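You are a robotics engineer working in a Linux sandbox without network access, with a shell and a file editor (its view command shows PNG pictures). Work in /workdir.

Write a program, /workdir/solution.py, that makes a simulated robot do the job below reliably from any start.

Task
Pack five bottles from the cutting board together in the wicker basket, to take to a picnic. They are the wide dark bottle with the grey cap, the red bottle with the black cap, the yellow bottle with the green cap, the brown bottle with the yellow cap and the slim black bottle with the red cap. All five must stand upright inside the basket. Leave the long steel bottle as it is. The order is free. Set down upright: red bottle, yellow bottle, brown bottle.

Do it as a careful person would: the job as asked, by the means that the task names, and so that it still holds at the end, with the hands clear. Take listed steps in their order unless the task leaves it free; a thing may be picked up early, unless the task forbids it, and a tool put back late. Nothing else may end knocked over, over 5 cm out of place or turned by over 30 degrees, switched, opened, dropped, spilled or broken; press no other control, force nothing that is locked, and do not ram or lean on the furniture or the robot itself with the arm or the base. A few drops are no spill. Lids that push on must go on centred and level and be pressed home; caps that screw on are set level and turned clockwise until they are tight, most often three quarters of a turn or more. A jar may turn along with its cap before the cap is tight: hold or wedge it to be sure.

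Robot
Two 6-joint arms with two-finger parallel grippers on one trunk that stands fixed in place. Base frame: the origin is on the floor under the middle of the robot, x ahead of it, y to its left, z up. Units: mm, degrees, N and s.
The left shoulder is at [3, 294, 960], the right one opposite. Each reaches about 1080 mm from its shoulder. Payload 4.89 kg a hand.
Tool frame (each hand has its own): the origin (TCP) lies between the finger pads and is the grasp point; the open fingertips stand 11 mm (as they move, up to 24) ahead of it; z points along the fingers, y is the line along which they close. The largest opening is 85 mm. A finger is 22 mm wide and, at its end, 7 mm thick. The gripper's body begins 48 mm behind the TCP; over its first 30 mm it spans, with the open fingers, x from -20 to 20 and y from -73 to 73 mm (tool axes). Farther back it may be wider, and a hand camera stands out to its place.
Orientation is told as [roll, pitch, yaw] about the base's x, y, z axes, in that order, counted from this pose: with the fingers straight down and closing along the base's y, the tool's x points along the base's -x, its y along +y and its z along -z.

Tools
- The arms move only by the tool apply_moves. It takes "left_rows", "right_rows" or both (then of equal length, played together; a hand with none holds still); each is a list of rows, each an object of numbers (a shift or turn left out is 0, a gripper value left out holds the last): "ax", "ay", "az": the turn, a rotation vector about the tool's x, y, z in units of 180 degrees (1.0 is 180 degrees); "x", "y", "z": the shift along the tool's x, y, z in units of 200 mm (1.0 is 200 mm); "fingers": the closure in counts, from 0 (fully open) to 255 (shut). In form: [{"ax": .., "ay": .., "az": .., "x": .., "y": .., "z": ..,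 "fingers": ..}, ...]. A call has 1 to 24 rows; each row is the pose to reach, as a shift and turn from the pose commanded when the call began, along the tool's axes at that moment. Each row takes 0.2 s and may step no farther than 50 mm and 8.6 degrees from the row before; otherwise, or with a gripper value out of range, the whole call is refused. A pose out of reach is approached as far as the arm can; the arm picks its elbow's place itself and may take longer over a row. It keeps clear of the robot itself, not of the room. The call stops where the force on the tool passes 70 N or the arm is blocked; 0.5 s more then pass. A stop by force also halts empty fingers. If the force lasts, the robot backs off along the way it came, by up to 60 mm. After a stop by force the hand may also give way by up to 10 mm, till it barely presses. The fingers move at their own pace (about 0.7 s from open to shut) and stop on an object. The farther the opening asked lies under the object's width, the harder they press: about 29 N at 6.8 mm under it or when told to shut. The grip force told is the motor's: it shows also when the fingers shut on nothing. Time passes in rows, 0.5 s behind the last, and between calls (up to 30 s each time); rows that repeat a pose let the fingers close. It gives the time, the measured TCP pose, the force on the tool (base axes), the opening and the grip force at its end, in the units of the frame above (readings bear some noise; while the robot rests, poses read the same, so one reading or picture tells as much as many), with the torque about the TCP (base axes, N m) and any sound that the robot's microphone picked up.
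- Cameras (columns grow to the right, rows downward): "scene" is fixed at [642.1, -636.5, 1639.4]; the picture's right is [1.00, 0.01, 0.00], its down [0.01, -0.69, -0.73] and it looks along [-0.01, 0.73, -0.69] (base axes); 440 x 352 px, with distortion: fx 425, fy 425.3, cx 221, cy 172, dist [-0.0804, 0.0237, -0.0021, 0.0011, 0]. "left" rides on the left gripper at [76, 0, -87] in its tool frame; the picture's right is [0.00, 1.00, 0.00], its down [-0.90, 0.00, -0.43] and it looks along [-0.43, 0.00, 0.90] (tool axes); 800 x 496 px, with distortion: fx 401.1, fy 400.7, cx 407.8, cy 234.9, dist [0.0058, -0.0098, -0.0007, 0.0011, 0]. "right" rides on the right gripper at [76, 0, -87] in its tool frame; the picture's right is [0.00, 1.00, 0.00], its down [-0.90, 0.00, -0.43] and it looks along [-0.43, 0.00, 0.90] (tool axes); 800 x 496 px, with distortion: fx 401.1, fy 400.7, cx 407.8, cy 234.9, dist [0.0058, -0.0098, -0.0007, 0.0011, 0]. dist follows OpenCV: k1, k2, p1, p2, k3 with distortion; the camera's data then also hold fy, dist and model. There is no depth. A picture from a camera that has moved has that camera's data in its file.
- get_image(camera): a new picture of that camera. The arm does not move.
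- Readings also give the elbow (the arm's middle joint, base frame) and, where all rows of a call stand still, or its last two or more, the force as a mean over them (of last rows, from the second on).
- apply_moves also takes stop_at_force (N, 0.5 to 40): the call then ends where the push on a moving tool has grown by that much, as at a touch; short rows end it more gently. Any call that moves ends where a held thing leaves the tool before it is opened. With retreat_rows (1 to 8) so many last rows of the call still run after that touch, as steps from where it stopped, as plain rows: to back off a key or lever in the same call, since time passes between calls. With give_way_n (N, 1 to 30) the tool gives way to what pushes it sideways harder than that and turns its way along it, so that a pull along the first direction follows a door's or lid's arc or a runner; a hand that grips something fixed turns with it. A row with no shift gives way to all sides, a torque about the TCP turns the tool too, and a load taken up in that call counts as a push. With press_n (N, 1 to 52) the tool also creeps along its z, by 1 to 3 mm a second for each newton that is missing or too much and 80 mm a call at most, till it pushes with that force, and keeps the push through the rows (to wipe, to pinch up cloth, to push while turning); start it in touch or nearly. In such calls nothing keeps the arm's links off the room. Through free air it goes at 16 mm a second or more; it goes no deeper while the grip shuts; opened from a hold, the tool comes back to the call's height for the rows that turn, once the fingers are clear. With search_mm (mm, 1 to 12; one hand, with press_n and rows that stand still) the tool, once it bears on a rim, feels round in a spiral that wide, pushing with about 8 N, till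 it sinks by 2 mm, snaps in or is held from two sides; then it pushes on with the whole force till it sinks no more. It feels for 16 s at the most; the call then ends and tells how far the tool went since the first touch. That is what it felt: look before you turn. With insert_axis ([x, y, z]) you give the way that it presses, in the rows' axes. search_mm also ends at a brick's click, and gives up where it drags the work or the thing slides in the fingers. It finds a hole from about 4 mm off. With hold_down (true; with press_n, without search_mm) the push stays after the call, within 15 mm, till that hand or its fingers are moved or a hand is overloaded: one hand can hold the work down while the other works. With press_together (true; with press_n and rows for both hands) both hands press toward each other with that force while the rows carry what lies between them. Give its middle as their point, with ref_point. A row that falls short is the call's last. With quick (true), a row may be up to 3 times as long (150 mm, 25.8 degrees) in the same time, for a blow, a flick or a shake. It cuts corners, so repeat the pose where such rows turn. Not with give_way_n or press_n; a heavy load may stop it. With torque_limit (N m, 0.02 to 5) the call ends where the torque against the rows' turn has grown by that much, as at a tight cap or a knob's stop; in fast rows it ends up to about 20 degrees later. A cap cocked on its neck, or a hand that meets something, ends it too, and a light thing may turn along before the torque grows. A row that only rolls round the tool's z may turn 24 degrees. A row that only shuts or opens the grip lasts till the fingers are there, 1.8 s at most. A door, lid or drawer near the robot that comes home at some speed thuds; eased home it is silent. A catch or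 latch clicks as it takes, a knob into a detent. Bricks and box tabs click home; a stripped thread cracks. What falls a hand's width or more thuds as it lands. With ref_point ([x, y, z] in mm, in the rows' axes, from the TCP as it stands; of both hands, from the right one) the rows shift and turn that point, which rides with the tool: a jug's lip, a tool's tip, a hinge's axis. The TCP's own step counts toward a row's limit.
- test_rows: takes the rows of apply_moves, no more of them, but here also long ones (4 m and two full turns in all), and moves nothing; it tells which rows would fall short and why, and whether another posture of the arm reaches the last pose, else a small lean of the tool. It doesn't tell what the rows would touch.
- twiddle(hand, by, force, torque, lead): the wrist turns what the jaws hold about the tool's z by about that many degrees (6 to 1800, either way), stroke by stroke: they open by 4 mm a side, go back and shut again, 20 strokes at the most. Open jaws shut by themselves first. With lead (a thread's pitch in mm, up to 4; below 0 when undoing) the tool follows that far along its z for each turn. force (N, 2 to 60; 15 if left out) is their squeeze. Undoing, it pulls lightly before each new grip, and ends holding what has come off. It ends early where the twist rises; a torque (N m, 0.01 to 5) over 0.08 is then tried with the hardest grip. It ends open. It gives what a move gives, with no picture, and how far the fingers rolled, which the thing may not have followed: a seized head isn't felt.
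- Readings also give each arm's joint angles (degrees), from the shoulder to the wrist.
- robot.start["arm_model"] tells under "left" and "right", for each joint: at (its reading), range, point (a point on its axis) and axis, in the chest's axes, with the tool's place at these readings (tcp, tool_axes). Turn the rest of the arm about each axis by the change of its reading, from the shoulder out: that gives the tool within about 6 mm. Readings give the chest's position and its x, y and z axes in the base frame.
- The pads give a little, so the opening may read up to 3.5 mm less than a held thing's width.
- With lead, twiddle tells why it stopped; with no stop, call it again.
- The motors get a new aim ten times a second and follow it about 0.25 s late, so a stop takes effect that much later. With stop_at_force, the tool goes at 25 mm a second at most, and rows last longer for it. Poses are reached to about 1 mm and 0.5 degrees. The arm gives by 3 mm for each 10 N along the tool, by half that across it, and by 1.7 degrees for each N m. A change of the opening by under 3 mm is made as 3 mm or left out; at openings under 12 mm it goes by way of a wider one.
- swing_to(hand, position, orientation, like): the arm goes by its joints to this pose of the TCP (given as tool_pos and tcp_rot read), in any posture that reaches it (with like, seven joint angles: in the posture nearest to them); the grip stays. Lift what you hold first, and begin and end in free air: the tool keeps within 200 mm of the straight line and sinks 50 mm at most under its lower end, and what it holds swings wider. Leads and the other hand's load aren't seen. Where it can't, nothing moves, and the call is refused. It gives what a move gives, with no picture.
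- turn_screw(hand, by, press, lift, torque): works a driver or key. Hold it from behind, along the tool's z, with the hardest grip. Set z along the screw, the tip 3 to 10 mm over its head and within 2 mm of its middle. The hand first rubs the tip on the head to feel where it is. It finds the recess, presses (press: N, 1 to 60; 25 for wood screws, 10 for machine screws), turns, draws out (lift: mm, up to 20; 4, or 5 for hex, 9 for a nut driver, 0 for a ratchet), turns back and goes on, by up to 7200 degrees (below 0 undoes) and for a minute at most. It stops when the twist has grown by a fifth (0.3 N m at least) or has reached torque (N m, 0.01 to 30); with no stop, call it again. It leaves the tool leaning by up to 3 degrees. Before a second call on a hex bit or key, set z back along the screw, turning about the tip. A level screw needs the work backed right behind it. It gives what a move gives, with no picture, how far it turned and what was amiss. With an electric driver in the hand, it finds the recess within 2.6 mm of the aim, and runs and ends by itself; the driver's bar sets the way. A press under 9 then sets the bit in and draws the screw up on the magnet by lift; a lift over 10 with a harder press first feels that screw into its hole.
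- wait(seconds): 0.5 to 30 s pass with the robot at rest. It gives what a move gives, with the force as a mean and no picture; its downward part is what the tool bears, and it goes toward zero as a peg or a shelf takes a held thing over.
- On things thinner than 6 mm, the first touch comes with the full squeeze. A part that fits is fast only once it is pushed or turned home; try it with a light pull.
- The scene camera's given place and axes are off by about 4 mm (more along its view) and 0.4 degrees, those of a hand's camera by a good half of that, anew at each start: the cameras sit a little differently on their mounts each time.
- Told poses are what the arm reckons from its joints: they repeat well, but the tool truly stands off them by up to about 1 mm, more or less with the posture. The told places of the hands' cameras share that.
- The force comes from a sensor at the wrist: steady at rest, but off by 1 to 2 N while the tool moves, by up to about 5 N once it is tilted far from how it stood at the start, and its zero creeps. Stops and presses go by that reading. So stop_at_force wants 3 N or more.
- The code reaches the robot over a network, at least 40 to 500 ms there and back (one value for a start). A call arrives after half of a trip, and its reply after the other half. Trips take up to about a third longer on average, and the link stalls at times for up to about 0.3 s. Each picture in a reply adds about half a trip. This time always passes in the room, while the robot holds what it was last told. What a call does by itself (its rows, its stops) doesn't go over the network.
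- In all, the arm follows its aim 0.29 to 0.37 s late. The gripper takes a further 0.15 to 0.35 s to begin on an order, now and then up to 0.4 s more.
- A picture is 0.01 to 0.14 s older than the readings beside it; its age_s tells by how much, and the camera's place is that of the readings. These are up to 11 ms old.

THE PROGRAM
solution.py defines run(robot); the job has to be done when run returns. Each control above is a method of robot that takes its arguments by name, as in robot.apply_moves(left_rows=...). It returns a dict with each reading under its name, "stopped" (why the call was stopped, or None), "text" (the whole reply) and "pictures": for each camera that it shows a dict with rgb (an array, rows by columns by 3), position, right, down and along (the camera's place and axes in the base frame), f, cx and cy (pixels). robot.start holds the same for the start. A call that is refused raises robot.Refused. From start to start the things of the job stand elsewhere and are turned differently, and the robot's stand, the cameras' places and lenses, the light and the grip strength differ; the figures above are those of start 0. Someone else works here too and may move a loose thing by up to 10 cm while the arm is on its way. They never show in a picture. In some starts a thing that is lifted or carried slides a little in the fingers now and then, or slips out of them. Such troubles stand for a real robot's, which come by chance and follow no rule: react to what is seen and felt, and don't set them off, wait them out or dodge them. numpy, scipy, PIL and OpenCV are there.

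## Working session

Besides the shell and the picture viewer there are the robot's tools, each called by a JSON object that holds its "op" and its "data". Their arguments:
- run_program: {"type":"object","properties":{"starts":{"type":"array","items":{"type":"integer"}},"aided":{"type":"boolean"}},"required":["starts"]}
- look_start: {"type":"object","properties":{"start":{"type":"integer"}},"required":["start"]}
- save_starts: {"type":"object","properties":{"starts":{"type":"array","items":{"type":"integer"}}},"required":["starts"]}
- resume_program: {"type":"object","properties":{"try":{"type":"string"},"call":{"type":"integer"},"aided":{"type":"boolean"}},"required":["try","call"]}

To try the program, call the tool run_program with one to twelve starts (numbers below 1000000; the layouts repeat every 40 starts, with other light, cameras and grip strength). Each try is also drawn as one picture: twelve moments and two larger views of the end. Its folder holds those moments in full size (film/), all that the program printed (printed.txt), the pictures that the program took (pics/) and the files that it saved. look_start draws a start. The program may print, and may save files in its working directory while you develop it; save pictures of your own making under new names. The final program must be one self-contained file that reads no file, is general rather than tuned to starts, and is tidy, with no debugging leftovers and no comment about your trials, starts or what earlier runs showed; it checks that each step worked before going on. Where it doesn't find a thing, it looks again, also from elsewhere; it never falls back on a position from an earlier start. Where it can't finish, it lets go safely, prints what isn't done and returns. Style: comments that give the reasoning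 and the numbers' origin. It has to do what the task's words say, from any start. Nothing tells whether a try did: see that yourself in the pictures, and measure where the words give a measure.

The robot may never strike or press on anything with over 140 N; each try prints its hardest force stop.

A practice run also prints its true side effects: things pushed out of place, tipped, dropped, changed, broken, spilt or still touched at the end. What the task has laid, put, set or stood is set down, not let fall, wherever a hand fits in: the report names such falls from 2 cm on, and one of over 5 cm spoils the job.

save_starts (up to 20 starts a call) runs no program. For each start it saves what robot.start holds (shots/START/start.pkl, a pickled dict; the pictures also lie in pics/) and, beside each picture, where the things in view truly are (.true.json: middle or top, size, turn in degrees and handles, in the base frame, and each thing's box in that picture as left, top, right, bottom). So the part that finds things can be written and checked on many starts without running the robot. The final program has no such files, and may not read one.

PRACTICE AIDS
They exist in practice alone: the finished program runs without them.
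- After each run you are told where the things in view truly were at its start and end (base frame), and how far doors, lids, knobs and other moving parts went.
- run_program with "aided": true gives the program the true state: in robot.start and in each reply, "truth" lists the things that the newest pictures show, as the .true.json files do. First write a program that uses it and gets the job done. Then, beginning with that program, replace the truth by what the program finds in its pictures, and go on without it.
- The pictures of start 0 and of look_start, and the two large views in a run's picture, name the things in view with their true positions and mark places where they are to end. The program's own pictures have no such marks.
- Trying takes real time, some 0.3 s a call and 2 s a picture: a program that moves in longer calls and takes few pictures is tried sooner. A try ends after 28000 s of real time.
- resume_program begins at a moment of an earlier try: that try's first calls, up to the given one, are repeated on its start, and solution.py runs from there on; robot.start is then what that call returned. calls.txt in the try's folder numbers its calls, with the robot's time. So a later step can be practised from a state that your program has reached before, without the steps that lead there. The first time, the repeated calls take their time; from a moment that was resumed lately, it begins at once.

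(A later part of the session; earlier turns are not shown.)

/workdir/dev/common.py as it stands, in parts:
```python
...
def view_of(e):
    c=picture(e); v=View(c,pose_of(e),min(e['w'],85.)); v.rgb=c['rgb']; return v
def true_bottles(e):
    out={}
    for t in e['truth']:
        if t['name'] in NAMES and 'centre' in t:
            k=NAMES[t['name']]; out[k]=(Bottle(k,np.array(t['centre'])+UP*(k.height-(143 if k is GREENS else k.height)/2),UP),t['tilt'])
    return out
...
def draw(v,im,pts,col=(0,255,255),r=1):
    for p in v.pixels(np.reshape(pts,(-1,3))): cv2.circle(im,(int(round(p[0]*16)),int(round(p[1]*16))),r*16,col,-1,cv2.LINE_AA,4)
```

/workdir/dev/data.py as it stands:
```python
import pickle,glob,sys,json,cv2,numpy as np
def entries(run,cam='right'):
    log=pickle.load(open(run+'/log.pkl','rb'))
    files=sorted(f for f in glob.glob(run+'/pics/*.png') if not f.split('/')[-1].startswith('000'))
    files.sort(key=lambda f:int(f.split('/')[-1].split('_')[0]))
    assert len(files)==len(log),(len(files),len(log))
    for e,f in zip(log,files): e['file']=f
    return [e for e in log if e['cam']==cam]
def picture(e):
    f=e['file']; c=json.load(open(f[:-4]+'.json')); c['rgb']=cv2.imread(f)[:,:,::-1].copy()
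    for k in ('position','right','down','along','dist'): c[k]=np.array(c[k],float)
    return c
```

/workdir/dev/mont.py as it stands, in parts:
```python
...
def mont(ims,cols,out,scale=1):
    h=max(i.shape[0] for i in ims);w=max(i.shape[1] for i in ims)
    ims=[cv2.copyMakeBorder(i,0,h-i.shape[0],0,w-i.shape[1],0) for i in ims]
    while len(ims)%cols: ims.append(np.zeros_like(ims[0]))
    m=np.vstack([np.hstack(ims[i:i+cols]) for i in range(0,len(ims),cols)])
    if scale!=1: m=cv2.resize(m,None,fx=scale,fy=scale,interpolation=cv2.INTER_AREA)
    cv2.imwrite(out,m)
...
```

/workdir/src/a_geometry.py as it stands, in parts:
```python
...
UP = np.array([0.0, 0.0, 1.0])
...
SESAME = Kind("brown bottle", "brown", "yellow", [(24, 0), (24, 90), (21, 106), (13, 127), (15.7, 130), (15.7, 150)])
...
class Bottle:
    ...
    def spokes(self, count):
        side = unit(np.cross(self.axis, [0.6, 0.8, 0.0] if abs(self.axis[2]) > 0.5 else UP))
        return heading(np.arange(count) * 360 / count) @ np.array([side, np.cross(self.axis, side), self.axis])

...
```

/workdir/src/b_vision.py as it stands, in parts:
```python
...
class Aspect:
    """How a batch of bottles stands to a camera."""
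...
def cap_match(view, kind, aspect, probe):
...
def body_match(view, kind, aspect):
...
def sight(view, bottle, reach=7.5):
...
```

{"op": "run_program", "data": {"starts": [1,11,13,14], "aided": true}}

```text
start 1: the program ran to its end; ended at 376 s after 138 calls; force stops 0; side effects: none; picture: runs/005_start1/film.png
truly, at the start (base frame, mm): greens bottle middle [834.0, 11.0, 1005.0], turned 33.0 degrees; woven basket top [680.0, -90.0, 939.0], turned -90.0 degrees; hot sauce bottle middle [712.0, 96.0, 1009.0], turned -160.0 degrees; lemon juice bottle middle [645.0, 145.0, 1004.0], turned -90.0 degrees; sesame oil bottle middle [794.0, 114.0, 1009.0], turned 165.0 degrees; soy sauce bottle middle [879.0, 124.0, 1023.0], turned 16.0 degrees; woven basket middle [680.0, -90.0, 984.0], turned -90.0 degrees; freezer door middle [475.0, 544.0, 1319.0], turned to 0.0 degrees (shut 0.0, open 115.0); greens bottle cap middle [835.0, 11.0, 1072.0], turned 33.0 degrees; cutting board middle [810.0, -8.0, 926.0], turned -90.0 degrees
truly, at the end (base frame, mm): greens bottle middle [702.0, -57.0, 1011.0], turned 93.0 degrees; woven basket top [680.0, -90.0, 939.0], turned -90.0 degrees; hot sauce bottle middle [640.0, -27.0, 1014.0], turned -180.0 degrees; lemon juice bottle middle [656.0, -152.0, 1009.0], turned -39.0 degrees; sesame oil bottle middle [644.0, -95.0, 1014.0], turned 165.0 degrees; soy sauce bottle middle [712.0, -133.0, 1029.0], turned 46.0 degrees; freezer door middle [475.0, 544.0, 1319.0], turned to 0.0 degrees (shut 0.0, open 115.0); greens bottle cap middle [703.0, -57.0, 1078.0], turned 93.0 degrees
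truly, parts that move: freezer door turns from 0 (shut) to 115 (open) degrees: 0 at the start, 0 to 0 on the way, 0 at the end; faucet spout turns from 0 (shut) to 95 (open) degrees: 0 at the start, 0 to 0 on the way, 0 at the end; faucet lever turns from 0 (shut) to 32 (open) degrees: -0 at the start, -0 to -0 on the way, -0 at the end
All five bottles stand in the basket.

start 11: the program ran to its end; ended at 307 s after 116 calls; force stops 0; side effects: none; picture: runs/005_start11/film.png
truly, at the start (base frame, mm): greens bottle middle [847.0, -101.0, 1005.0], turned -113.0 degrees; hot sauce bottle middle [822.0, 204.0, 1009.0], turned -9.0 degrees; lemon juice bottle middle [635.0, 103.0, 1004.0], turned -88.0 degrees; sesame oil bottle middle [659.0, 212.0, 1009.0], turned 163.0 degrees; soy sauce bottle middle [849.0, 111.0, 1024.0], turned 18.0 degrees; dish soap trigger middle [512.0, -878.0, 1143.0], turned to -0.0 degrees (shut 0.0, open 22.0); sweetener box middle [614.0, -545.0, 992.0], turned -98.0 degrees; woven basket middle [680.0, -40.0, 984.0], turned -90.0 degrees; kitchen timer dial middle [452.0, -861.0, 953.0], turned to 0.0 degrees (shut 0.0, open 330.0); freezer door middle [475.0, 594.0, 1319.0], turned to 0.0 degrees (shut 0.0, open 115.0); dish soap spray bottle middle [525.0, -903.0, 1056.0], turned -152.0 degrees; kitchen timer middle [452.0, -860.0, 927.0], turned -90.0 degrees; pasta server middle [704.0, -694.0, 996.0], turned -88.0 degrees
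truly, at the end (base frame, mm): greens bottle middle [699.0, -70.0, 1011.0], turned -53.0 degrees; hot sauce bottle middle [643.0, -34.0, 1014.0], turned 19.0 degrees; lemon juice bottle middle [647.0, 19.0, 1009.0], turned -128.0 degrees; sesame oil bottle middle [641.0, -101.0, 1014.0], turned 156.0 degrees; soy sauce bottle middle [707.0, 19.0, 1029.0], turned 12.0 degrees; greens bottle cap middle [700.0, -70.0, 1078.0], turned -53.0 degrees; freezer door middle [475.0, 594.0, 1319.0], turned to 0.0 degrees (shut 0.0, open 115.0)
truly, parts that move: dish soap trigger turns from 0 (shut) to 22 (open) degrees: -0 at the start, -0 to -0 on the way, -0 at the end; kitchen timer dial turns from 0 (shut) to 330 (open) degrees: 0 at the start, 0 to 0 on the way, 0 at the end; freezer door turns from 0 (shut) to 115 (open) degrees: 0 at the start, 0 to 0 on the way, 0 at the end; faucet lever turns from 0 (shut) to 32 (open) degrees: -0 at the start, -0 to -0 on the way, -0 at the end; faucet spout turns from 0 (shut) to 95 (open) degrees: 0 at the start, 0 to 0 on the way, 0 at the end
Trying again: the brown bottle is no longer where it was.
All five bottles stand in the basket.

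start 13: the program ran to its end; ended at 250 s after 96 calls; force stops 0; side effects: none; picture: runs/005_start13/film.png
truly, at the start (base frame, mm): greens bottle middle [840.0, -70.0, 1005.0], turned 113.0 degrees; woven basket top [680.0, -40.0, 939.0], turned -90.0 degrees; hot sauce bottle middle [641.0, 211.0, 1009.0], turned -83.0 degrees; lemon juice bottle middle [842.0, 167.0, 1004.0], turned -135.0 degrees; sesame oil bottle middle [735.0, 185.0, 1009.0], turned -90.0 degrees; soy sauce bottle middle [837.0, 47.0, 1024.0], turned -167.0 degrees; woven basket middle [680.0, -40.0, 984.0], turned -90.0 degrees; greens bottle cap middle [841.0, -70.0, 1072.0], turned 113.0 degrees; freezer door middle [475.0, 594.0, 1319.0], turned to 0.0 degrees (shut 0.0, open 115.0); sweetener box middle [614.0, -545.0, 992.0], turned -98.0 degrees; cutting board middle [810.0, 42.0, 926.0], turned -90.0 degrees
truly, at the end (base frame, mm): greens bottle middle [700.0, -4.0, 1011.0], turned 174.0 degrees; hot sauce bottle middle [643.0, 23.0, 1014.0], turned -93.0 degrees; lemon juice bottle middle [657.0, -98.0, 1009.0], turned -95.0 degrees; sesame oil bottle middle [644.0, -44.0, 1014.0], turned -90.0 degrees; soy sauce bottle middle [711.0, -76.0, 1029.0], turned -136.0 degrees; greens bottle cap middle [700.0, -4.0, 1078.0], turned 174.0 degrees; freezer door middle [475.0, 594.0, 1319.0], turned to 0.0 degrees (shut 0.0, open 115.0)
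truly, parts that move: freezer door turns from 0 (shut) to 115 (open) degrees: 0 at the start, 0 to 0 on the way, 0 at the end; faucet spout turns from 0 (shut) to 95 (open) degrees: 0 at the start, 0 to 0 on the way, 0 at the end; faucet lever turns from 0 (shut) to 32 (open) degrees: -0 at the start, -0 to -0 on the way, -0 at the end
All five bottles stand in the basket.

start 14: the program ran to its end; ended at 866 s after 303 calls; force stops 0; side effects: none; picture: runs/005_start14/film.png
truly, at the start (base frame, mm): greens bottle middle [837.0, -86.0, 1005.0], turned 100.0 degrees; woven basket top [680.0, -90.0, 939.0], turned -90.0 degrees; hot sauce bottle middle [815.0, 137.0, 1009.0], turned 109.0 degrees; lemon juice bottle middle [654.0, 123.0, 1004.0], turned -100.0 degrees; sesame oil bottle middle [737.0, 155.0, 1009.0], turned 99.0 degrees; soy sauce bottle middle [813.0, 24.0, 1024.0], turned 28.0 degrees; woven basket middle [680.0, -90.0, 984.0], turned -90.0 degrees; greens bottle cap middle [838.0, -86.0, 1072.0], turned 100.0 degrees; freezer door middle [475.0, 544.0, 1319.0], turned to 0.0 degrees (shut 0.0, open 115.0); cutting board middle [810.0, -8.0, 926.0], turned -90.0 degrees
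truly, at the end (base frame, mm): greens bottle middle [837.0, -86.0, 1005.0], turned 100.0 degrees; woven basket top [680.0, -90.0, 939.0], turned -90.0 degrees; hot sauce bottle middle [815.0, 137.0, 1009.0], turned 109.0 degrees; lemon juice bottle middle [654.0, 123.0, 1004.0], turned -100.0 degrees; sesame oil bottle middle [737.0, 155.0, 1009.0], turned 99.0 degrees; soy sauce bottle middle [813.0, 24.0, 1024.0], turned 28.0 degrees; greens bottle cap middle [838.0, -86.0, 1072.0], turned 100.0 degrees; woven basket middle [680.0, -90.0, 984.0], turned -90.0 degrees; cutting board middle [810.0, -8.0, 926.0], turned -90.0 degrees; steel bottle cap middle [959.0, 64.0, 967.0], turned 1.0 degrees; freezer door middle [475.0, 544.0, 1319.0], turned to 0.0 degrees (shut 0.0, open 115.0); steel bottle middle [959.0, -43.0, 967.0], turned 1.0 degrees
truly, parts that move: freezer door turns from 0 (shut) to 115 (open) degrees: 0 at the start, 0 to 0 on the way, 0 at the end
Trying again: the brown bottle was not between the fingers.
Trying again: the brown bottle was not between the fingers.
Trying again: the brown bottle was not between the fingers.
Trying again: the brown bottle was not between the fingers.
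Trying again: the brown bottle was not between the fingers.
Trying again: the brown bottle was not between the fingers.
Trying again: the brown bottle was not between the fingers.
Trying again: the brown bottle was not between the fingers.
Trying again: the brown bottle was not between the fingers.
Trying again: the brown bottle was not between the fingers.
Trying again: the brown bottle was not between the fingers.
Trying again: the brown bottle was not between the fingers.
Trying again: the brown bottle was not between the fingers.
Trying again: the brown bottle was not between the fingers.
Trying again: the brown bottle was not between the fingers.
Trying again: the brown bottle was not between the fingers.
Trying again: the brown bottle was not between the fingers.
Trying again: the brown bottle was not between the fingers.
Trying again: the brown bottle was not between the fingers.
Trying again: the brown bottle was not between the fingers.
Trying again: the brown bottle was not between the fingers.
Trying again: the brown bottle was not between the fingers.
Trying again: the brown bottle was not between the fingers.
Trying again: the brown bottle was not between the fingers.
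Trying again: the brown bottle was not between the fingers.
Trying again: the brown bottle was not between the fingers.
Trying again: the brown bottle was not between the fingers.
Trying again: the brown bottle was not between the fingers.
Trying again: the brown bottle was not between the fingers.
Trying again: the brown bottle was not between the fingers.
Not standing in the basket: wide dark bottle, slim black bottle, yellow bottle, brown bottle, red bottle.
```

```bash
cd /workdir && sed -n 1,26p runs/005_start14/dev.log | cut -c1-200; echo; grep -v '^    \[' runs/005_start1/dev.log | cut -c1-210; grep -n -B8 -A3 '^! pick' runs/005_start11/dev.log | cut -c1-200
python - <<'E'
import sys; sys.path.insert(0,'dev')
from common import *
es=entries('runs/005_start14'); ims=[]
for e in es[1:5]:
    v=view_of(e); im=v.rgb[:,:,::-1].copy(); b=true_bottles(e)[SESAME][0]; s=sight(v,b); a=Aspect(v,s.bottle.top[None],UP)
    print(s.score,s.seen,s.bottle.top-b.top,cap_match(v,SESAME,a,1.),body_match(v,SESAME,a)); draw(v,im,s.bottle.top+15.7*b.spokes(24)); ims.append(im)
mont(ims,2,'dev/o.png',.8)
E
```

```text
    [1] apply_moves t=2.6 p=[533.1, -172.8, 1163.7] o=[0.0, 0.0, 0.0] w=85.1 F=[-0.1, 0.1, 0.2] T=[-0.01, -0.02, -0.01]  
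    [2] swing_to t=6.2 p=[599.8, -159.5, 1370.1] o=[-0.1, 47.0, -135.2] w=85.1 F=[-1.1, 1.3, -0.7] T=[-0.1, -0.16, -0.17]  
    [3] picture 0
> survey 
    [4] apply_moves t=8.2 p=[621.7, -188.4, 1390.0] o=[0.1, 47.0, -129.7] w=85.1 F=[-0.4, 0.9, -0.2] T=[-0.12, -0.05, -0.08]  
    [5] picture 1
      rim score 0.56 seen 1.00
    [6] apply_moves t=11.1 p=[701.8, -257.7, 1390.1] o=[0.3, 47.9, -109.9] w=85.1 F=[0.0, 0.9, 0.0] T=[-0.13, -0.01, -0.01]  
    [7] picture 2
      rim score 0.52 seen 1.00
< survey views 2 off 1.20 board [812.  -8.] basket err (array([2.5, 3. ]), np.float64(-0.2)) wide[1.2 1.5] slim[1. 1.] yellow[2.9 1.3] brown[1.6 0.7] red[2.  0.2]
> choose_step 
< choose_step brown bottle cost 1.517 pick (-130, 30) drop (-140, 30) at [60.5 35.7]
> pick 
    [8] apply_moves t=23.4 p=[716.6, 129.6, 1150.2] o=[-0.4, 30.2, -130.1] w=55.3 F=[-0.5, 0.4, 0.8] T=[-0.12, -0.02, -0.02]  
    [9] picture 3
    [10] apply_moves t=28.1 p=[735.8, 152.9, 1080.6] o=[-0.1, 29.7, -130.0] w=55.3 F=[-0.5, 0.4, 0.3] T=[-0.09, -0.04, -0.02]  
    [11] picture 4
    [12] apply_moves t=31.2 p=[716.0, 129.9, 1149.3] o=[0.4, 30.0, -129.7] w=55.3 F=[0.1, 0.2, -0.4] T=[-0.01, -0.01, -0.01]  
! pick Setback('the brown bottle was not between the fingers')
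    [13] apply_moves t=33.9 p=[716.3, 129.9, 1208.8] o=[0.4, 29.9, -129.8] w=55.3 F=[-0.3, 0.3, -1.2] T=[0.01, -0.09, -0.02]  
> survey 
    [14] apply_moves t=38.2 p=[621.4, -188.9, 1388.5] o=[0.1, 47.2, -129.9] w=85.1 F=[-0.9, 1.1, -0.6] T=[-0.08, -0.11, -0.12]  
    [15] picture 5
      rim score 0.56 seen 1.00
    [16] apply_moves t=40.9 p=[701.5, -258.1, 1389.4] o=[0.1, 48.1, -110.3] w=85.1 F=[-0.1, 0.6, 0.5] T=[-0.14, 0.02, -0.01]  

> survey 
      rim score 0.55 seen 1.00
      rim score 0.53 seen 1.00
< survey views 2 off 0.05 board [804. -12.] basket err (array([-1.8, -1.5]), np.float64(0.2)) wide[-4.  -3.8] slim[-5.5 -6.4] yellow[-2.4 -4.7] brown[-3.9 -4.7] red[-2.2 -4.7]
> choose_step 
< choose_step red bottle cost 1.519 pick (-120, 30) drop (-140, 30) at [62.5 37.7]
> pick 
< pick err [-1.7  0.2 -1. ] w 31.3
      truth hot sauce bottle [713.0, 96.0, 1009.0] -> [712.0, 95.0, 1169.0] tilt 0 yaw -160.0
      truth hot sauce bottle [712.0, 95.0, 1169.0] -> [641.0, -27.0, 1184.0] tilt 0 yaw 179.0
      rim score 0.52 seen 0.53
> lower aim [639.2 -29.4 939. ] local [62.5 37.7] basket err (array([-3.3, -2. ]), np.float64(-0.1)) held err [-1.2 -1.8]
      truth hot sauce bottle [640.0, -28.0, 1184.0] -> [639.0, -29.0, 1110.0] tilt 0 yaw 179.0
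      truth hot sauce bottle [639.0, -29.0, 1110.0] -> [640.0, -28.0, 1036.0] tilt 0 yaw 180.0
      truth hot sauce bottle [640.0, -28.0, 1036.0] -> [640.0, -28.0, 1015.0] tilt 1 yaw 180.0
< lower True foot [640.3 -28.7 939.6]
      truth hot sauce bottle [640.0, -28.0, 1015.0] -> [640.0, -27.0, 1014.0] tilt 0 yaw -180.0
> survey 
      rim score 0.53 seen 1.00
< survey views 1 off -0.15 board [804. -12.] basket err (array([-1.5, -1.3]), np.float64(0.2)) wide[-4.9 -3.8] slim[-6.1 -5.8] yellow[-2.4 -4.7] brown[-4.1 -4.1] red[-1.7 -3.4]
> choose_step 
< choose_step wide dark bottle cost 1.416 pick (-130, 30) drop (-70, 30) at [ 36.  -22.4]
> pick 
< pick err [-1.3  0.2 -0.7] w 59.2
      truth greens bottle [834.0, 11.0, 1005.0] -> [834.0, 11.0, 1165.0] tilt 0 yaw 32.0
      truth greens bottle [834.0, 11.0, 1165.0] -> [700.0, -55.0, 1181.0] tilt 0 yaw 93.0
      rim score 0.46 seen 0.40
> lower aim [701.7 -54.6 939. ] local [ 37.3 -22.2] basket err (array([ 0.7, -2.6]), np.float64(1.9)) held err [ 1.4 -1.1]
      truth greens bottle [700.0, -55.0, 1181.0] -> [701.0, -53.0, 1181.0] tilt 0 yaw 93.0
      truth greens bottle [701.0, -53.0, 1181.0] -> [701.0, -53.0, 1106.0] tilt 0 yaw 92.0
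      truth greens bottle [701.0, -53.0, 1106.0] -> [701.0, -54.0, 1032.0] tilt 0 yaw 93.0
      truth greens bottle [701.0, -54.0, 1032.0] -> [701.0, -53.0, 1011.0] tilt 0 yaw 93.0
< lower False foot [701.  -54.9 939.6]
      truth greens bottle [701.0, -54.0, 1011.0] -> [700.0, -53.0, 1170.0] tilt 0 yaw 92.0
      truth greens bottle [700.0, -53.0, 1170.0] -> [701.0, -54.0, 1181.0] tilt 0 yaw 93.0
      rim score 0.45 seen 0.41
> lower aim [702.5 -57.9 939. ] local [ 33.8 -22.7] basket err (array([ 1.2, -2.6]), np.float64(2.3)) held err [-0.  -1.6]
      truth greens bottle [701.0, -54.0, 1181.0] -> [702.0, -56.0, 1180.0] tilt 0 yaw 92.0
      truth greens bottle [702.0, -56.0, 1180.0] -> [703.0, -56.0, 1106.0] tilt 0 yaw 92.0
      truth greens bottle [703.0, -56.0, 1106.0] -> [702.0, -57.0, 1032.0] tilt 0 yaw 93.0
      truth greens bottle [702.0, -57.0, 1032.0] -> [702.0, -57.0, 1011.0] tilt 0 yaw 93.0
< lower True foot [702.6 -58.6 939.9]
> survey 
      rim score 0.49 seen 1.00
< survey views 1 off -0.03 board [804. -12.] basket err (array([-2., -1.]), np.float64(-0.3)) wide[-3.6 -3. ] slim[-7.  -5.8] yellow[-3.  -4.7] brown[-5.  -4.1] red[-2.4 -3.3]
> choose_step 
< choose_step brown bottle cost 1.832 pick (-130, 30) drop (-130, 30) at [-6.  36.6]
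> pick 
< pick err [-1.   0.2 -0.6] w 31.3
      truth sesame oil bottle [794.0, 114.0, 1009.0] -> [794.0, 115.0, 1154.0] tilt 0 yaw 165.0
      truth sesame oil bottle [794.0, 115.0, 1154.0] -> [787.0, 69.0, 1199.0] tilt 0 yaw 165.0
      truth sesame oil bottle [787.0, 69.0, 1199.0] -> [642.0, -96.0, 1184.0] tilt 0 yaw 165.0
      rim score 0.49 seen 0.66
> lower aim [641.8 -95.9 939. ] local [-4.2 35.9] basket err (array([-2.2, -2. ]), np.float64(-0.5)) held err [-0.5 -1.2]
      truth sesame oil bottle [643.0, -95.0, 1184.0] -> [642.0, -94.0, 1110.0] tilt 0 yaw 165.0
      truth sesame oil bottle [642.0, -94.0, 1110.0] -> [644.0, -96.0, 1035.0] tilt 0 yaw 165.0
      truth sesame oil bottle [644.0, -96.0, 1035.0] -> [644.0, -95.0, 1014.0] tilt 0 yaw 165.0
< lower True foot [642.9 -95.5 939.7]
> survey 
      rim score 0.49 seen 1.00
< survey views 1 off -0.12 board [804. -12.] basket err (array([-1.8, -1. ]), np.float64(-0.3)) wide[-3.5 -3.1] slim[-7.2 -6.1] yellow[-3.  -4.7] brown[-2.6 -2.4] red[-2.5 -3.5]
> choose_step 
< choose_step yellow bottle cost 1.887 pick (-130, 30) drop (-80, 30) at [-60.6  23.1]
> pick 
< pick err [-1.2  0.2 -0.7] w 31.3
      truth lemon juice bottle [645.0, 145.0, 1004.0] -> [646.0, 144.0, 1164.0] tilt 0 yaw -90.0
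      truth lemon juice bottle [646.0, 144.0, 1164.0] -> [643.0, 35.0, 1255.0] tilt 0 yaw -90.0
      truth lemon juice bottle [643.0, 35.0, 1255.0] -> [655.0, -150.0, 1179.0] tilt 0 yaw -40.0
      rim score 0.43 seen 0.70
> lower aim [ 656.6 -152.1  939. ] local [-60.3  23.8] basket err (array([ 0.7, -2. ]), np.float64(-0.3)) held err [ 0.6 -1.5]
      truth lemon juice bottle [656.0, -151.0, 1179.0] -> [656.0, -151.0, 1105.0] tilt 0 yaw -40.0
      truth lemon juice bottle [656.0, -151.0, 1105.0] -> [656.0, -151.0, 1031.0] tilt 1 yaw -40.0
      truth lemon juice bottle [656.0, -151.0, 1031.0] -> [656.0, -151.0, 1010.0] tilt 1 yaw -40.0
      truth lemon juice bottle [656.0, -151.0, 1010.0] -> [657.0, -151.0, 1009.0] tilt 0 yaw -40.0
< lower False foot [ 657.  -151.9  939.1]
      truth lemon juice bottle [657.0, -151.0, 1009.0] -> [656.0, -151.0, 1169.0] tilt 0 yaw -40.0
      truth lemon juice bottle [656.0, -151.0, 1169.0] -> [656.0, -150.0, 1179.0] tilt 0 yaw -40.0
      rim score 0.43 seen 0.70
> lower aim [ 656.5 -152.1  939. ] local [-60.1  24.3] basket err (array([ 1., -2.]), np.float64(-0.1)) held err [ 0.7 -1.9]
      truth lemon juice bottle [656.0, -150.0, 1179.0] -> [657.0, -151.0, 1106.0] tilt 0 yaw -40.0
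      truth lemon juice bottle [657.0, -151.0, 1106.0] -> [656.0, -152.0, 1031.0] tilt 1 yaw -40.0
      truth lemon juice bottle [656.0, -152.0, 1031.0] -> [657.0, -150.0, 1009.0] tilt 0 yaw -40.0
< lower False foot [ 656.6 -151.7  938.9]
      truth lemon juice bottle [657.0, -151.0, 1009.0] -> [656.0, -150.0, 1169.0] tilt 0 yaw -40.0
      truth lemon juice bottle [656.0, -150.0, 1169.0] -> [656.0, -150.0, 1180.0] tilt 1 yaw -40.0
      rim score 0.43 seen 0.70
> lower aim [ 655.9 -152.3  939. ] local [-59.9  24.7] basket err (array([ 0.2, -2.2]), np.float64(0.4)) held err [ 0.4 -1.5]
      truth lemon juice bottle [656.0, -151.0, 1180.0] -> [656.0, -151.0, 1105.0] tilt 1 yaw -40.0
      truth lemon juice bottle [656.0, -151.0, 1105.0] -> [656.0, -150.0, 1032.0] tilt 0 yaw -40.0
      truth lemon juice bottle [656.0, -150.0, 1032.0] -> [655.0, -151.0, 1009.0] tilt 0 yaw -40.0
< lower False foot [ 655.6 -152.1  939. ]
      truth lemon juice bottle [655.0, -151.0, 1009.0] -> [655.0, -150.0, 1169.0] tilt 0 yaw -40.0
      truth lemon juice bottle [655.0, -150.0, 1169.0] -> [656.0, -152.0, 1179.0] tilt 1 yaw -40.0
      rim score 0.43 seen 0.71
> lower aim [ 656.1 -152.3  939. ] local [-59.9  24.8] basket err (array([ 0.5, -2.2]), np.float64(0.4)) held err [ 0.9 -0.4]
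      truth lemon juice bottle [655.0, -152.0, 1179.0] -> [656.0, -151.0, 1179.0] tilt 0 yaw -40.0
      truth lemon juice bottle [656.0, -151.0, 1179.0] -> [656.0, -151.0, 1106.0] tilt 0 yaw -40.0
      truth lemon juice bottle [656.0, -151.0, 1106.0] -> [656.0, -152.0, 1031.0] tilt 1 yaw -40.0
      truth lemon juice bottle [656.0, -152.0, 1031.0] -> [656.0, -151.0, 1009.0] tilt 0 yaw -40.0
< lower True foot [ 656.1 -152.9  939.1]
> survey 
      rim score 0.49 seen 1.00
< survey views 1 off -0.10 board [804. -12.] basket err (array([-1.8, -1. ]), np.float64(-0.5)) wide[-3.1 -3.1] slim[-6.6 -5.8] yellow[-1.8 -0.8] brown[-2.7 -2.2] red[-2.1 -3.4]
> choose_step 
< choose_step slim black bottle cost 1.709 pick (-140, 40) drop (-110, 40) at [-40.  -32.4]
> pick 
< pick err [-0.7  0.9 -0.6] w 31.3
      truth soy sauce bottle [879.0, 124.0, 1023.0] -> [880.0, 124.0, 1077.0] tilt 0 yaw 16.0
      truth soy sauce bottle [880.0, 124.0, 1077.0] -> [858.0, 16.0, 1209.0] tilt 0 yaw 16.0
      truth soy sauce bottle [858.0, 16.0, 1209.0] -> [711.0, -132.0, 1199.0] tilt 0 yaw 47.0
      rim score 0.40 seen 0.60
> lower aim [ 710.7 -133.   939. ] local [-40.  -32.4] basket err (array([-1.6, -3. ]), np.float64(0.0)) held err [-0.9 -0.5]
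      truth soy sauce bottle [711.0, -132.0, 1199.0] -> [711.0, -131.0, 1125.0] tilt 0 yaw 46.0
      truth soy sauce bottle [711.0, -131.0, 1125.0] -> [710.0, -132.0, 1050.0] tilt 0 yaw 47.0
      truth soy sauce bottle [710.0, -132.0, 1050.0] -> [711.0, -133.0, 1029.0] tilt 0 yaw 47.0
< lower False foot [ 710.6 -133.7  940. ]
      truth soy sauce bottle [711.0, -133.0, 1029.0] -> [710.0, -133.0, 1189.0] tilt 0 yaw 46.0
      truth soy sauce bottle [710.0, -133.0, 1189.0] -> [710.0, -132.0, 1198.0] tilt 0 yaw 46.0
      rim score 0.40 seen 0.61
> lower aim [ 711.6 -132.4  939. ] local [-40.  -32.4] basket err (array([-1.3, -2.8]), np.float64(0.7)) held err [-0.2 -0.8]
      truth soy sauce bottle [711.0, -132.0, 1198.0] -> [712.0, -130.0, 1125.0] tilt 1 yaw 46.0
      truth soy sauce bottle [712.0, -130.0, 1125.0] -> [711.0, -132.0, 1050.0] tilt 0 yaw 46.0
      truth soy sauce bottle [711.0, -132.0, 1050.0] -> [712.0, -132.0, 1029.0] tilt 0 yaw 46.0
< lower True foot [ 711.1 -133.6  939.8]
> survey 
      rim score 0.44 seen 1.00
< survey views 1 off -0.10 board [804. -12.] basket err (array([-1.5, -1. ]), np.float64(-0.2)) wide[-3.3 -3.3] slim[-3.5 -1.8] yellow[-1.9 -0.6] brown[-2.7 -2. ] red[-2.  -3.2]
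> survey 
      rim score 0.44 seen 1.00
      rim score 0.44 seen 1.00
< survey views 2 off -0.10 board [804. -12.] basket err (array([-1.5, -1. ]), np.float64(0.6)) wide[-2.5 -4. ] slim[-2.5 -2.4] yellow[-1.1 -1.5] brown[-2.  -2.8] red[-0.9 -4.1]
164-    [87] picture 19
165-      rim score 0.48 seen 1.00
166-< survey views 1 off -0.83 board [808.  44.] basket err (array([1.8, 4. ]), np.float64(0.5)) wide[0.7 2.5] slim[-0.1  0.7] yellow[0.8 3.3] brown[-0.7  1.7] red[0.5 1.8]
167-> choose_step 
168-< choose_step brown bottle cost 3.362 pick (-130, 30) drop (-140, 30) at [-63.9  39.1]
169-> pick 
170-    [88] apply_moves t=240.8 p=[636.0, 186.6, 1152.6] o=[0.1, 30.0, -130.0] w=55.9 F=[0.6, -0.4, -0.7] T=[0.08, 0.03, 0.06]  
171-    [89] picture 20
172:! pick Setback('the brown bottle is no longer where it was')
173-    [90] apply_moves t=243.8 p=[635.9, 186.5, 1213.3] o=[0.1, 30.0, -130.0] w=55.9 F=[0.6, 0.0, -1.0] T=[0.04, 0.02, 0.02]  
174-> survey 
175-    [91] apply_moves t=247.9 p=[619.1, -135.7, 1390.6] o=[-0.2, 46.7, -130.1] w=85.2 F=[1.1, 1.2, -1.0] T=[-0.05, 0.03, 0.01]  
0.4729369878768921 1.0 [ 2.7 -0.3  0. ] (array([0.472937], dtype=float32), array([1.], dtype=float32)) [1.]
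0.4147935211658478 1.0 [2.7 0.3 0. ] (array([0.41479352], dtype=float32), array([1.], dtype=float32)) [1.]
0.739938497543335 1.0 [2.4 0.3 0. ] (array([0.7399385], dtype=float32), array([1.], dtype=float32)) [1.]
0.19905668543536076 0.8888889 [2.7 1.2 0. ] (array([0.72210795], dtype=float32), array([0.8888889], dtype=float32)) [0.27566057]
```

View /workdir/dev/o.png

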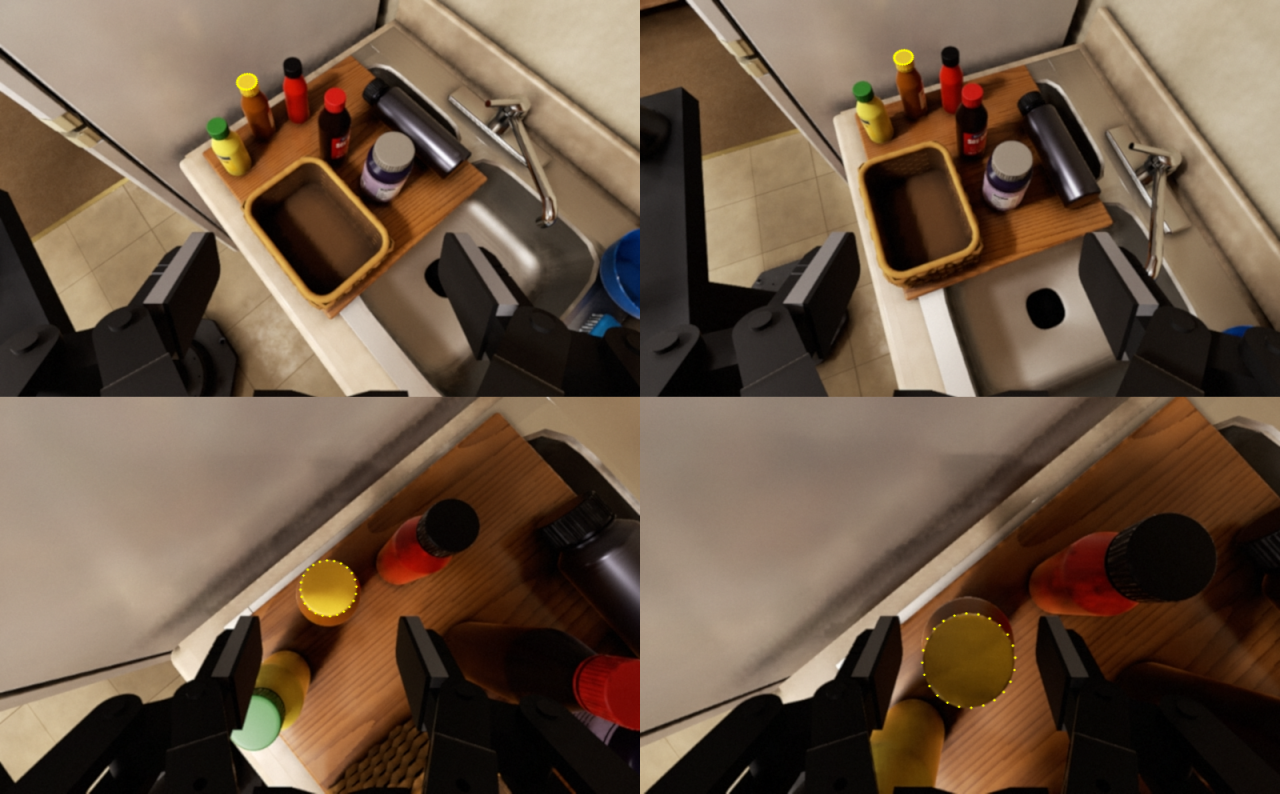

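```bash
cd /workdir && grep -A14 '^> lower' runs/005_start1/dev.log | grep -v truth | grep -E 'apply|lower' | sed -E 's/ o=\[[^]]*\]//; s/ basket err.*//' | cut -c1-190 | sed -n 1,34p
```

```text
> lower aim [639.2 -29.4 939. ] local [62.5 37.7]
    [17] apply_moves t=41.7 p=[635.1, -32.2, 1256.3] w=31.3 F=[0.2, -1.1, -1.3] T=[0.11, 0.08, 0.06]  
    [18] apply_moves t=45.7 p=[634.4, -32.6, 1182.2] w=31.3 F=[0.9, -1.2, -0.6] T=[0.09, 0.2, 0.1]  
    [19] apply_moves t=49.7 p=[635.6, -32.0, 1108.3] w=31.3 F=[0.5, -1.1, -0.6] T=[0.06, 0.16, 0.07]  
    [20] apply_moves t=54.2 p=[635.3, -32.1, 1086.7] w=31.3 F=[-0.4, -1.1, 1.0] T=[0.07, 0.04, 0.05] stopped in row 19 (right hand): the force on the tool changed by as much as was asked; th
< lower True foot [640.3 -28.7 939.6]
    [21] apply_moves t=55.6 p=[635.4, -32.2, 1086.7] w=45.2 F=[0.2, -1.0, 1.1] T=[0.06, 0.1, 0.05]  
    [22] apply_moves t=58.6 p=[635.5, -32.0, 1171.3] w=45.2 F=[-0.1, -1.4, 0.5] T=[0.14, 0.03, 0.04]  
    [23] apply_moves t=62.3 p=[613.3, -190.9, 1391.1] w=85.3 F=[0.1, -1.6, 1.5] T=[0.01, 0.14, 0.07]  
> lower aim [701.7 -54.6 939. ] local [ 37.3 -22.2]
    [34] apply_moves t=91.1 p=[702.7, -58.1, 1256.1] w=59.2 F=[-0.4, -0.5, -2.2] T=[0.08, 0.01, -0.06]  
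    [35] apply_moves t=95.1 p=[702.8, -58.4, 1181.5] w=59.2 F=[-0.6, -0.8, -2.5] T=[0.15, -0.02, -0.06]  
    [36] apply_moves t=99.1 p=[702.9, -58.5, 1107.5] w=59.2 F=[-0.4, -1.0, -1.2] T=[0.08, -0.02, -0.05]  
    [37] apply_moves t=103.6 p=[702.5, -58.5, 1086.0] w=59.2 F=[-0.7, -0.8, -1.9] T=[0.09, -0.04, -0.08] stopped in row 19 (right hand): the force on the tool changed by as much as was asked
    [38] apply_moves t=105.0 p=[702.3, -58.6, 1086.0] w=59.2 F=[-0.1, -0.9, -2.1] T=[0.12, 0.06, -0.03] stopped in row 4 (right hand): the force on the tool changed by as much as was asked; 
< lower False foot [701.  -54.9 939.6]
    [39] apply_moves t=109.7 p=[702.0, -58.2, 1245.5] w=59.2 F=[0.0, -0.7, -2.9] T=[0.15, 0.07, -0.04]  
    [40] apply_moves t=111.1 p=[702.3, -59.2, 1256.1] w=59.2 F=[-0.4, -0.8, -3.1] T=[0.18, 0.02, -0.08]  
> lower aim [702.5 -57.9 939. ] local [ 33.8 -22.7]
    [42] apply_moves t=112.9 p=[704.0, -60.9, 1255.8] w=59.2 F=[0.2, -0.3, -2.9] T=[0.1, 0.09, -0.01]  
    [43] apply_moves t=117.0 p=[704.3, -60.8, 1181.6] w=59.2 F=[-0.6, -0.4, -0.9] T=[-0.01, -0.04, -0.05]  
    [44] apply_moves t=121.0 p=[704.2, -61.5, 1107.3] w=59.2 F=[-0.7, -0.7, -1.6] T=[0.08, -0.03, -0.06]  
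    [45] apply_moves t=125.4 p=[703.6, -62.1, 1086.3] w=59.2 F=[-0.3, -0.2, -1.5] T=[0.0, 0.01, -0.03] stopped in row 19 (right hand): the force on the tool changed by as much as was asked; 
< lower True foot [702.6 -58.6 939.9]
    [46] apply_moves t=126.8 p=[703.6, -62.1, 1086.5] w=72.8 F=[-0.5, -0.6, 0.1] T=[0.07, 0.0, -0.06]  
    [47] apply_moves t=129.8 p=[703.0, -62.4, 1170.9] w=72.8 F=[-0.2, -0.2, -1.1] T=[0.11, 0.06, -0.05]  
    [48] apply_moves t=133.5 p=[613.7, -192.7, 1389.3] w=84.7 F=[0.3, -2.3, 0.8] T=[0.13, 0.14, 0.14]  
> lower aim [641.8 -95.9 939. ] local [-4.2 35.9]
    [60] apply_moves t=163.3 p=[638.5, -99.5, 1255.1] w=31.3 F=[-0.1, -1.6, -1.6] T=[0.16, 0.05, 0.05]  
    [61] apply_moves t=167.3 p=[638.7, -99.0, 1181.7] w=31.3 F=[-0.1, -1.5, -1.3] T=[0.14, 0.06, 0.05]  
    [62] apply_moves t=171.3 p=[639.9, -100.2, 1107.0] w=31.3 F=[0.2, -0.9, -1.2] T=[0.05, 0.11, 0.04]  
    [63] apply_moves t=175.8 p=[639.4, -99.7, 1086.1] w=31.3 F=[0.1, -0.6, 1.5] T=[0.0, 0.11, 0.01] stopped in row 19 (right hand): the force on the tool changed by as much as was asked; the
< lower True foot [642.9 -95.5 939.7]
    [64] apply_moves t=177.2 p=[639.4, -99.7, 1086.1] w=45.2 F=[-0.2, -1.0, 1.0] T=[0.05, 0.07, 0.02]  
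```

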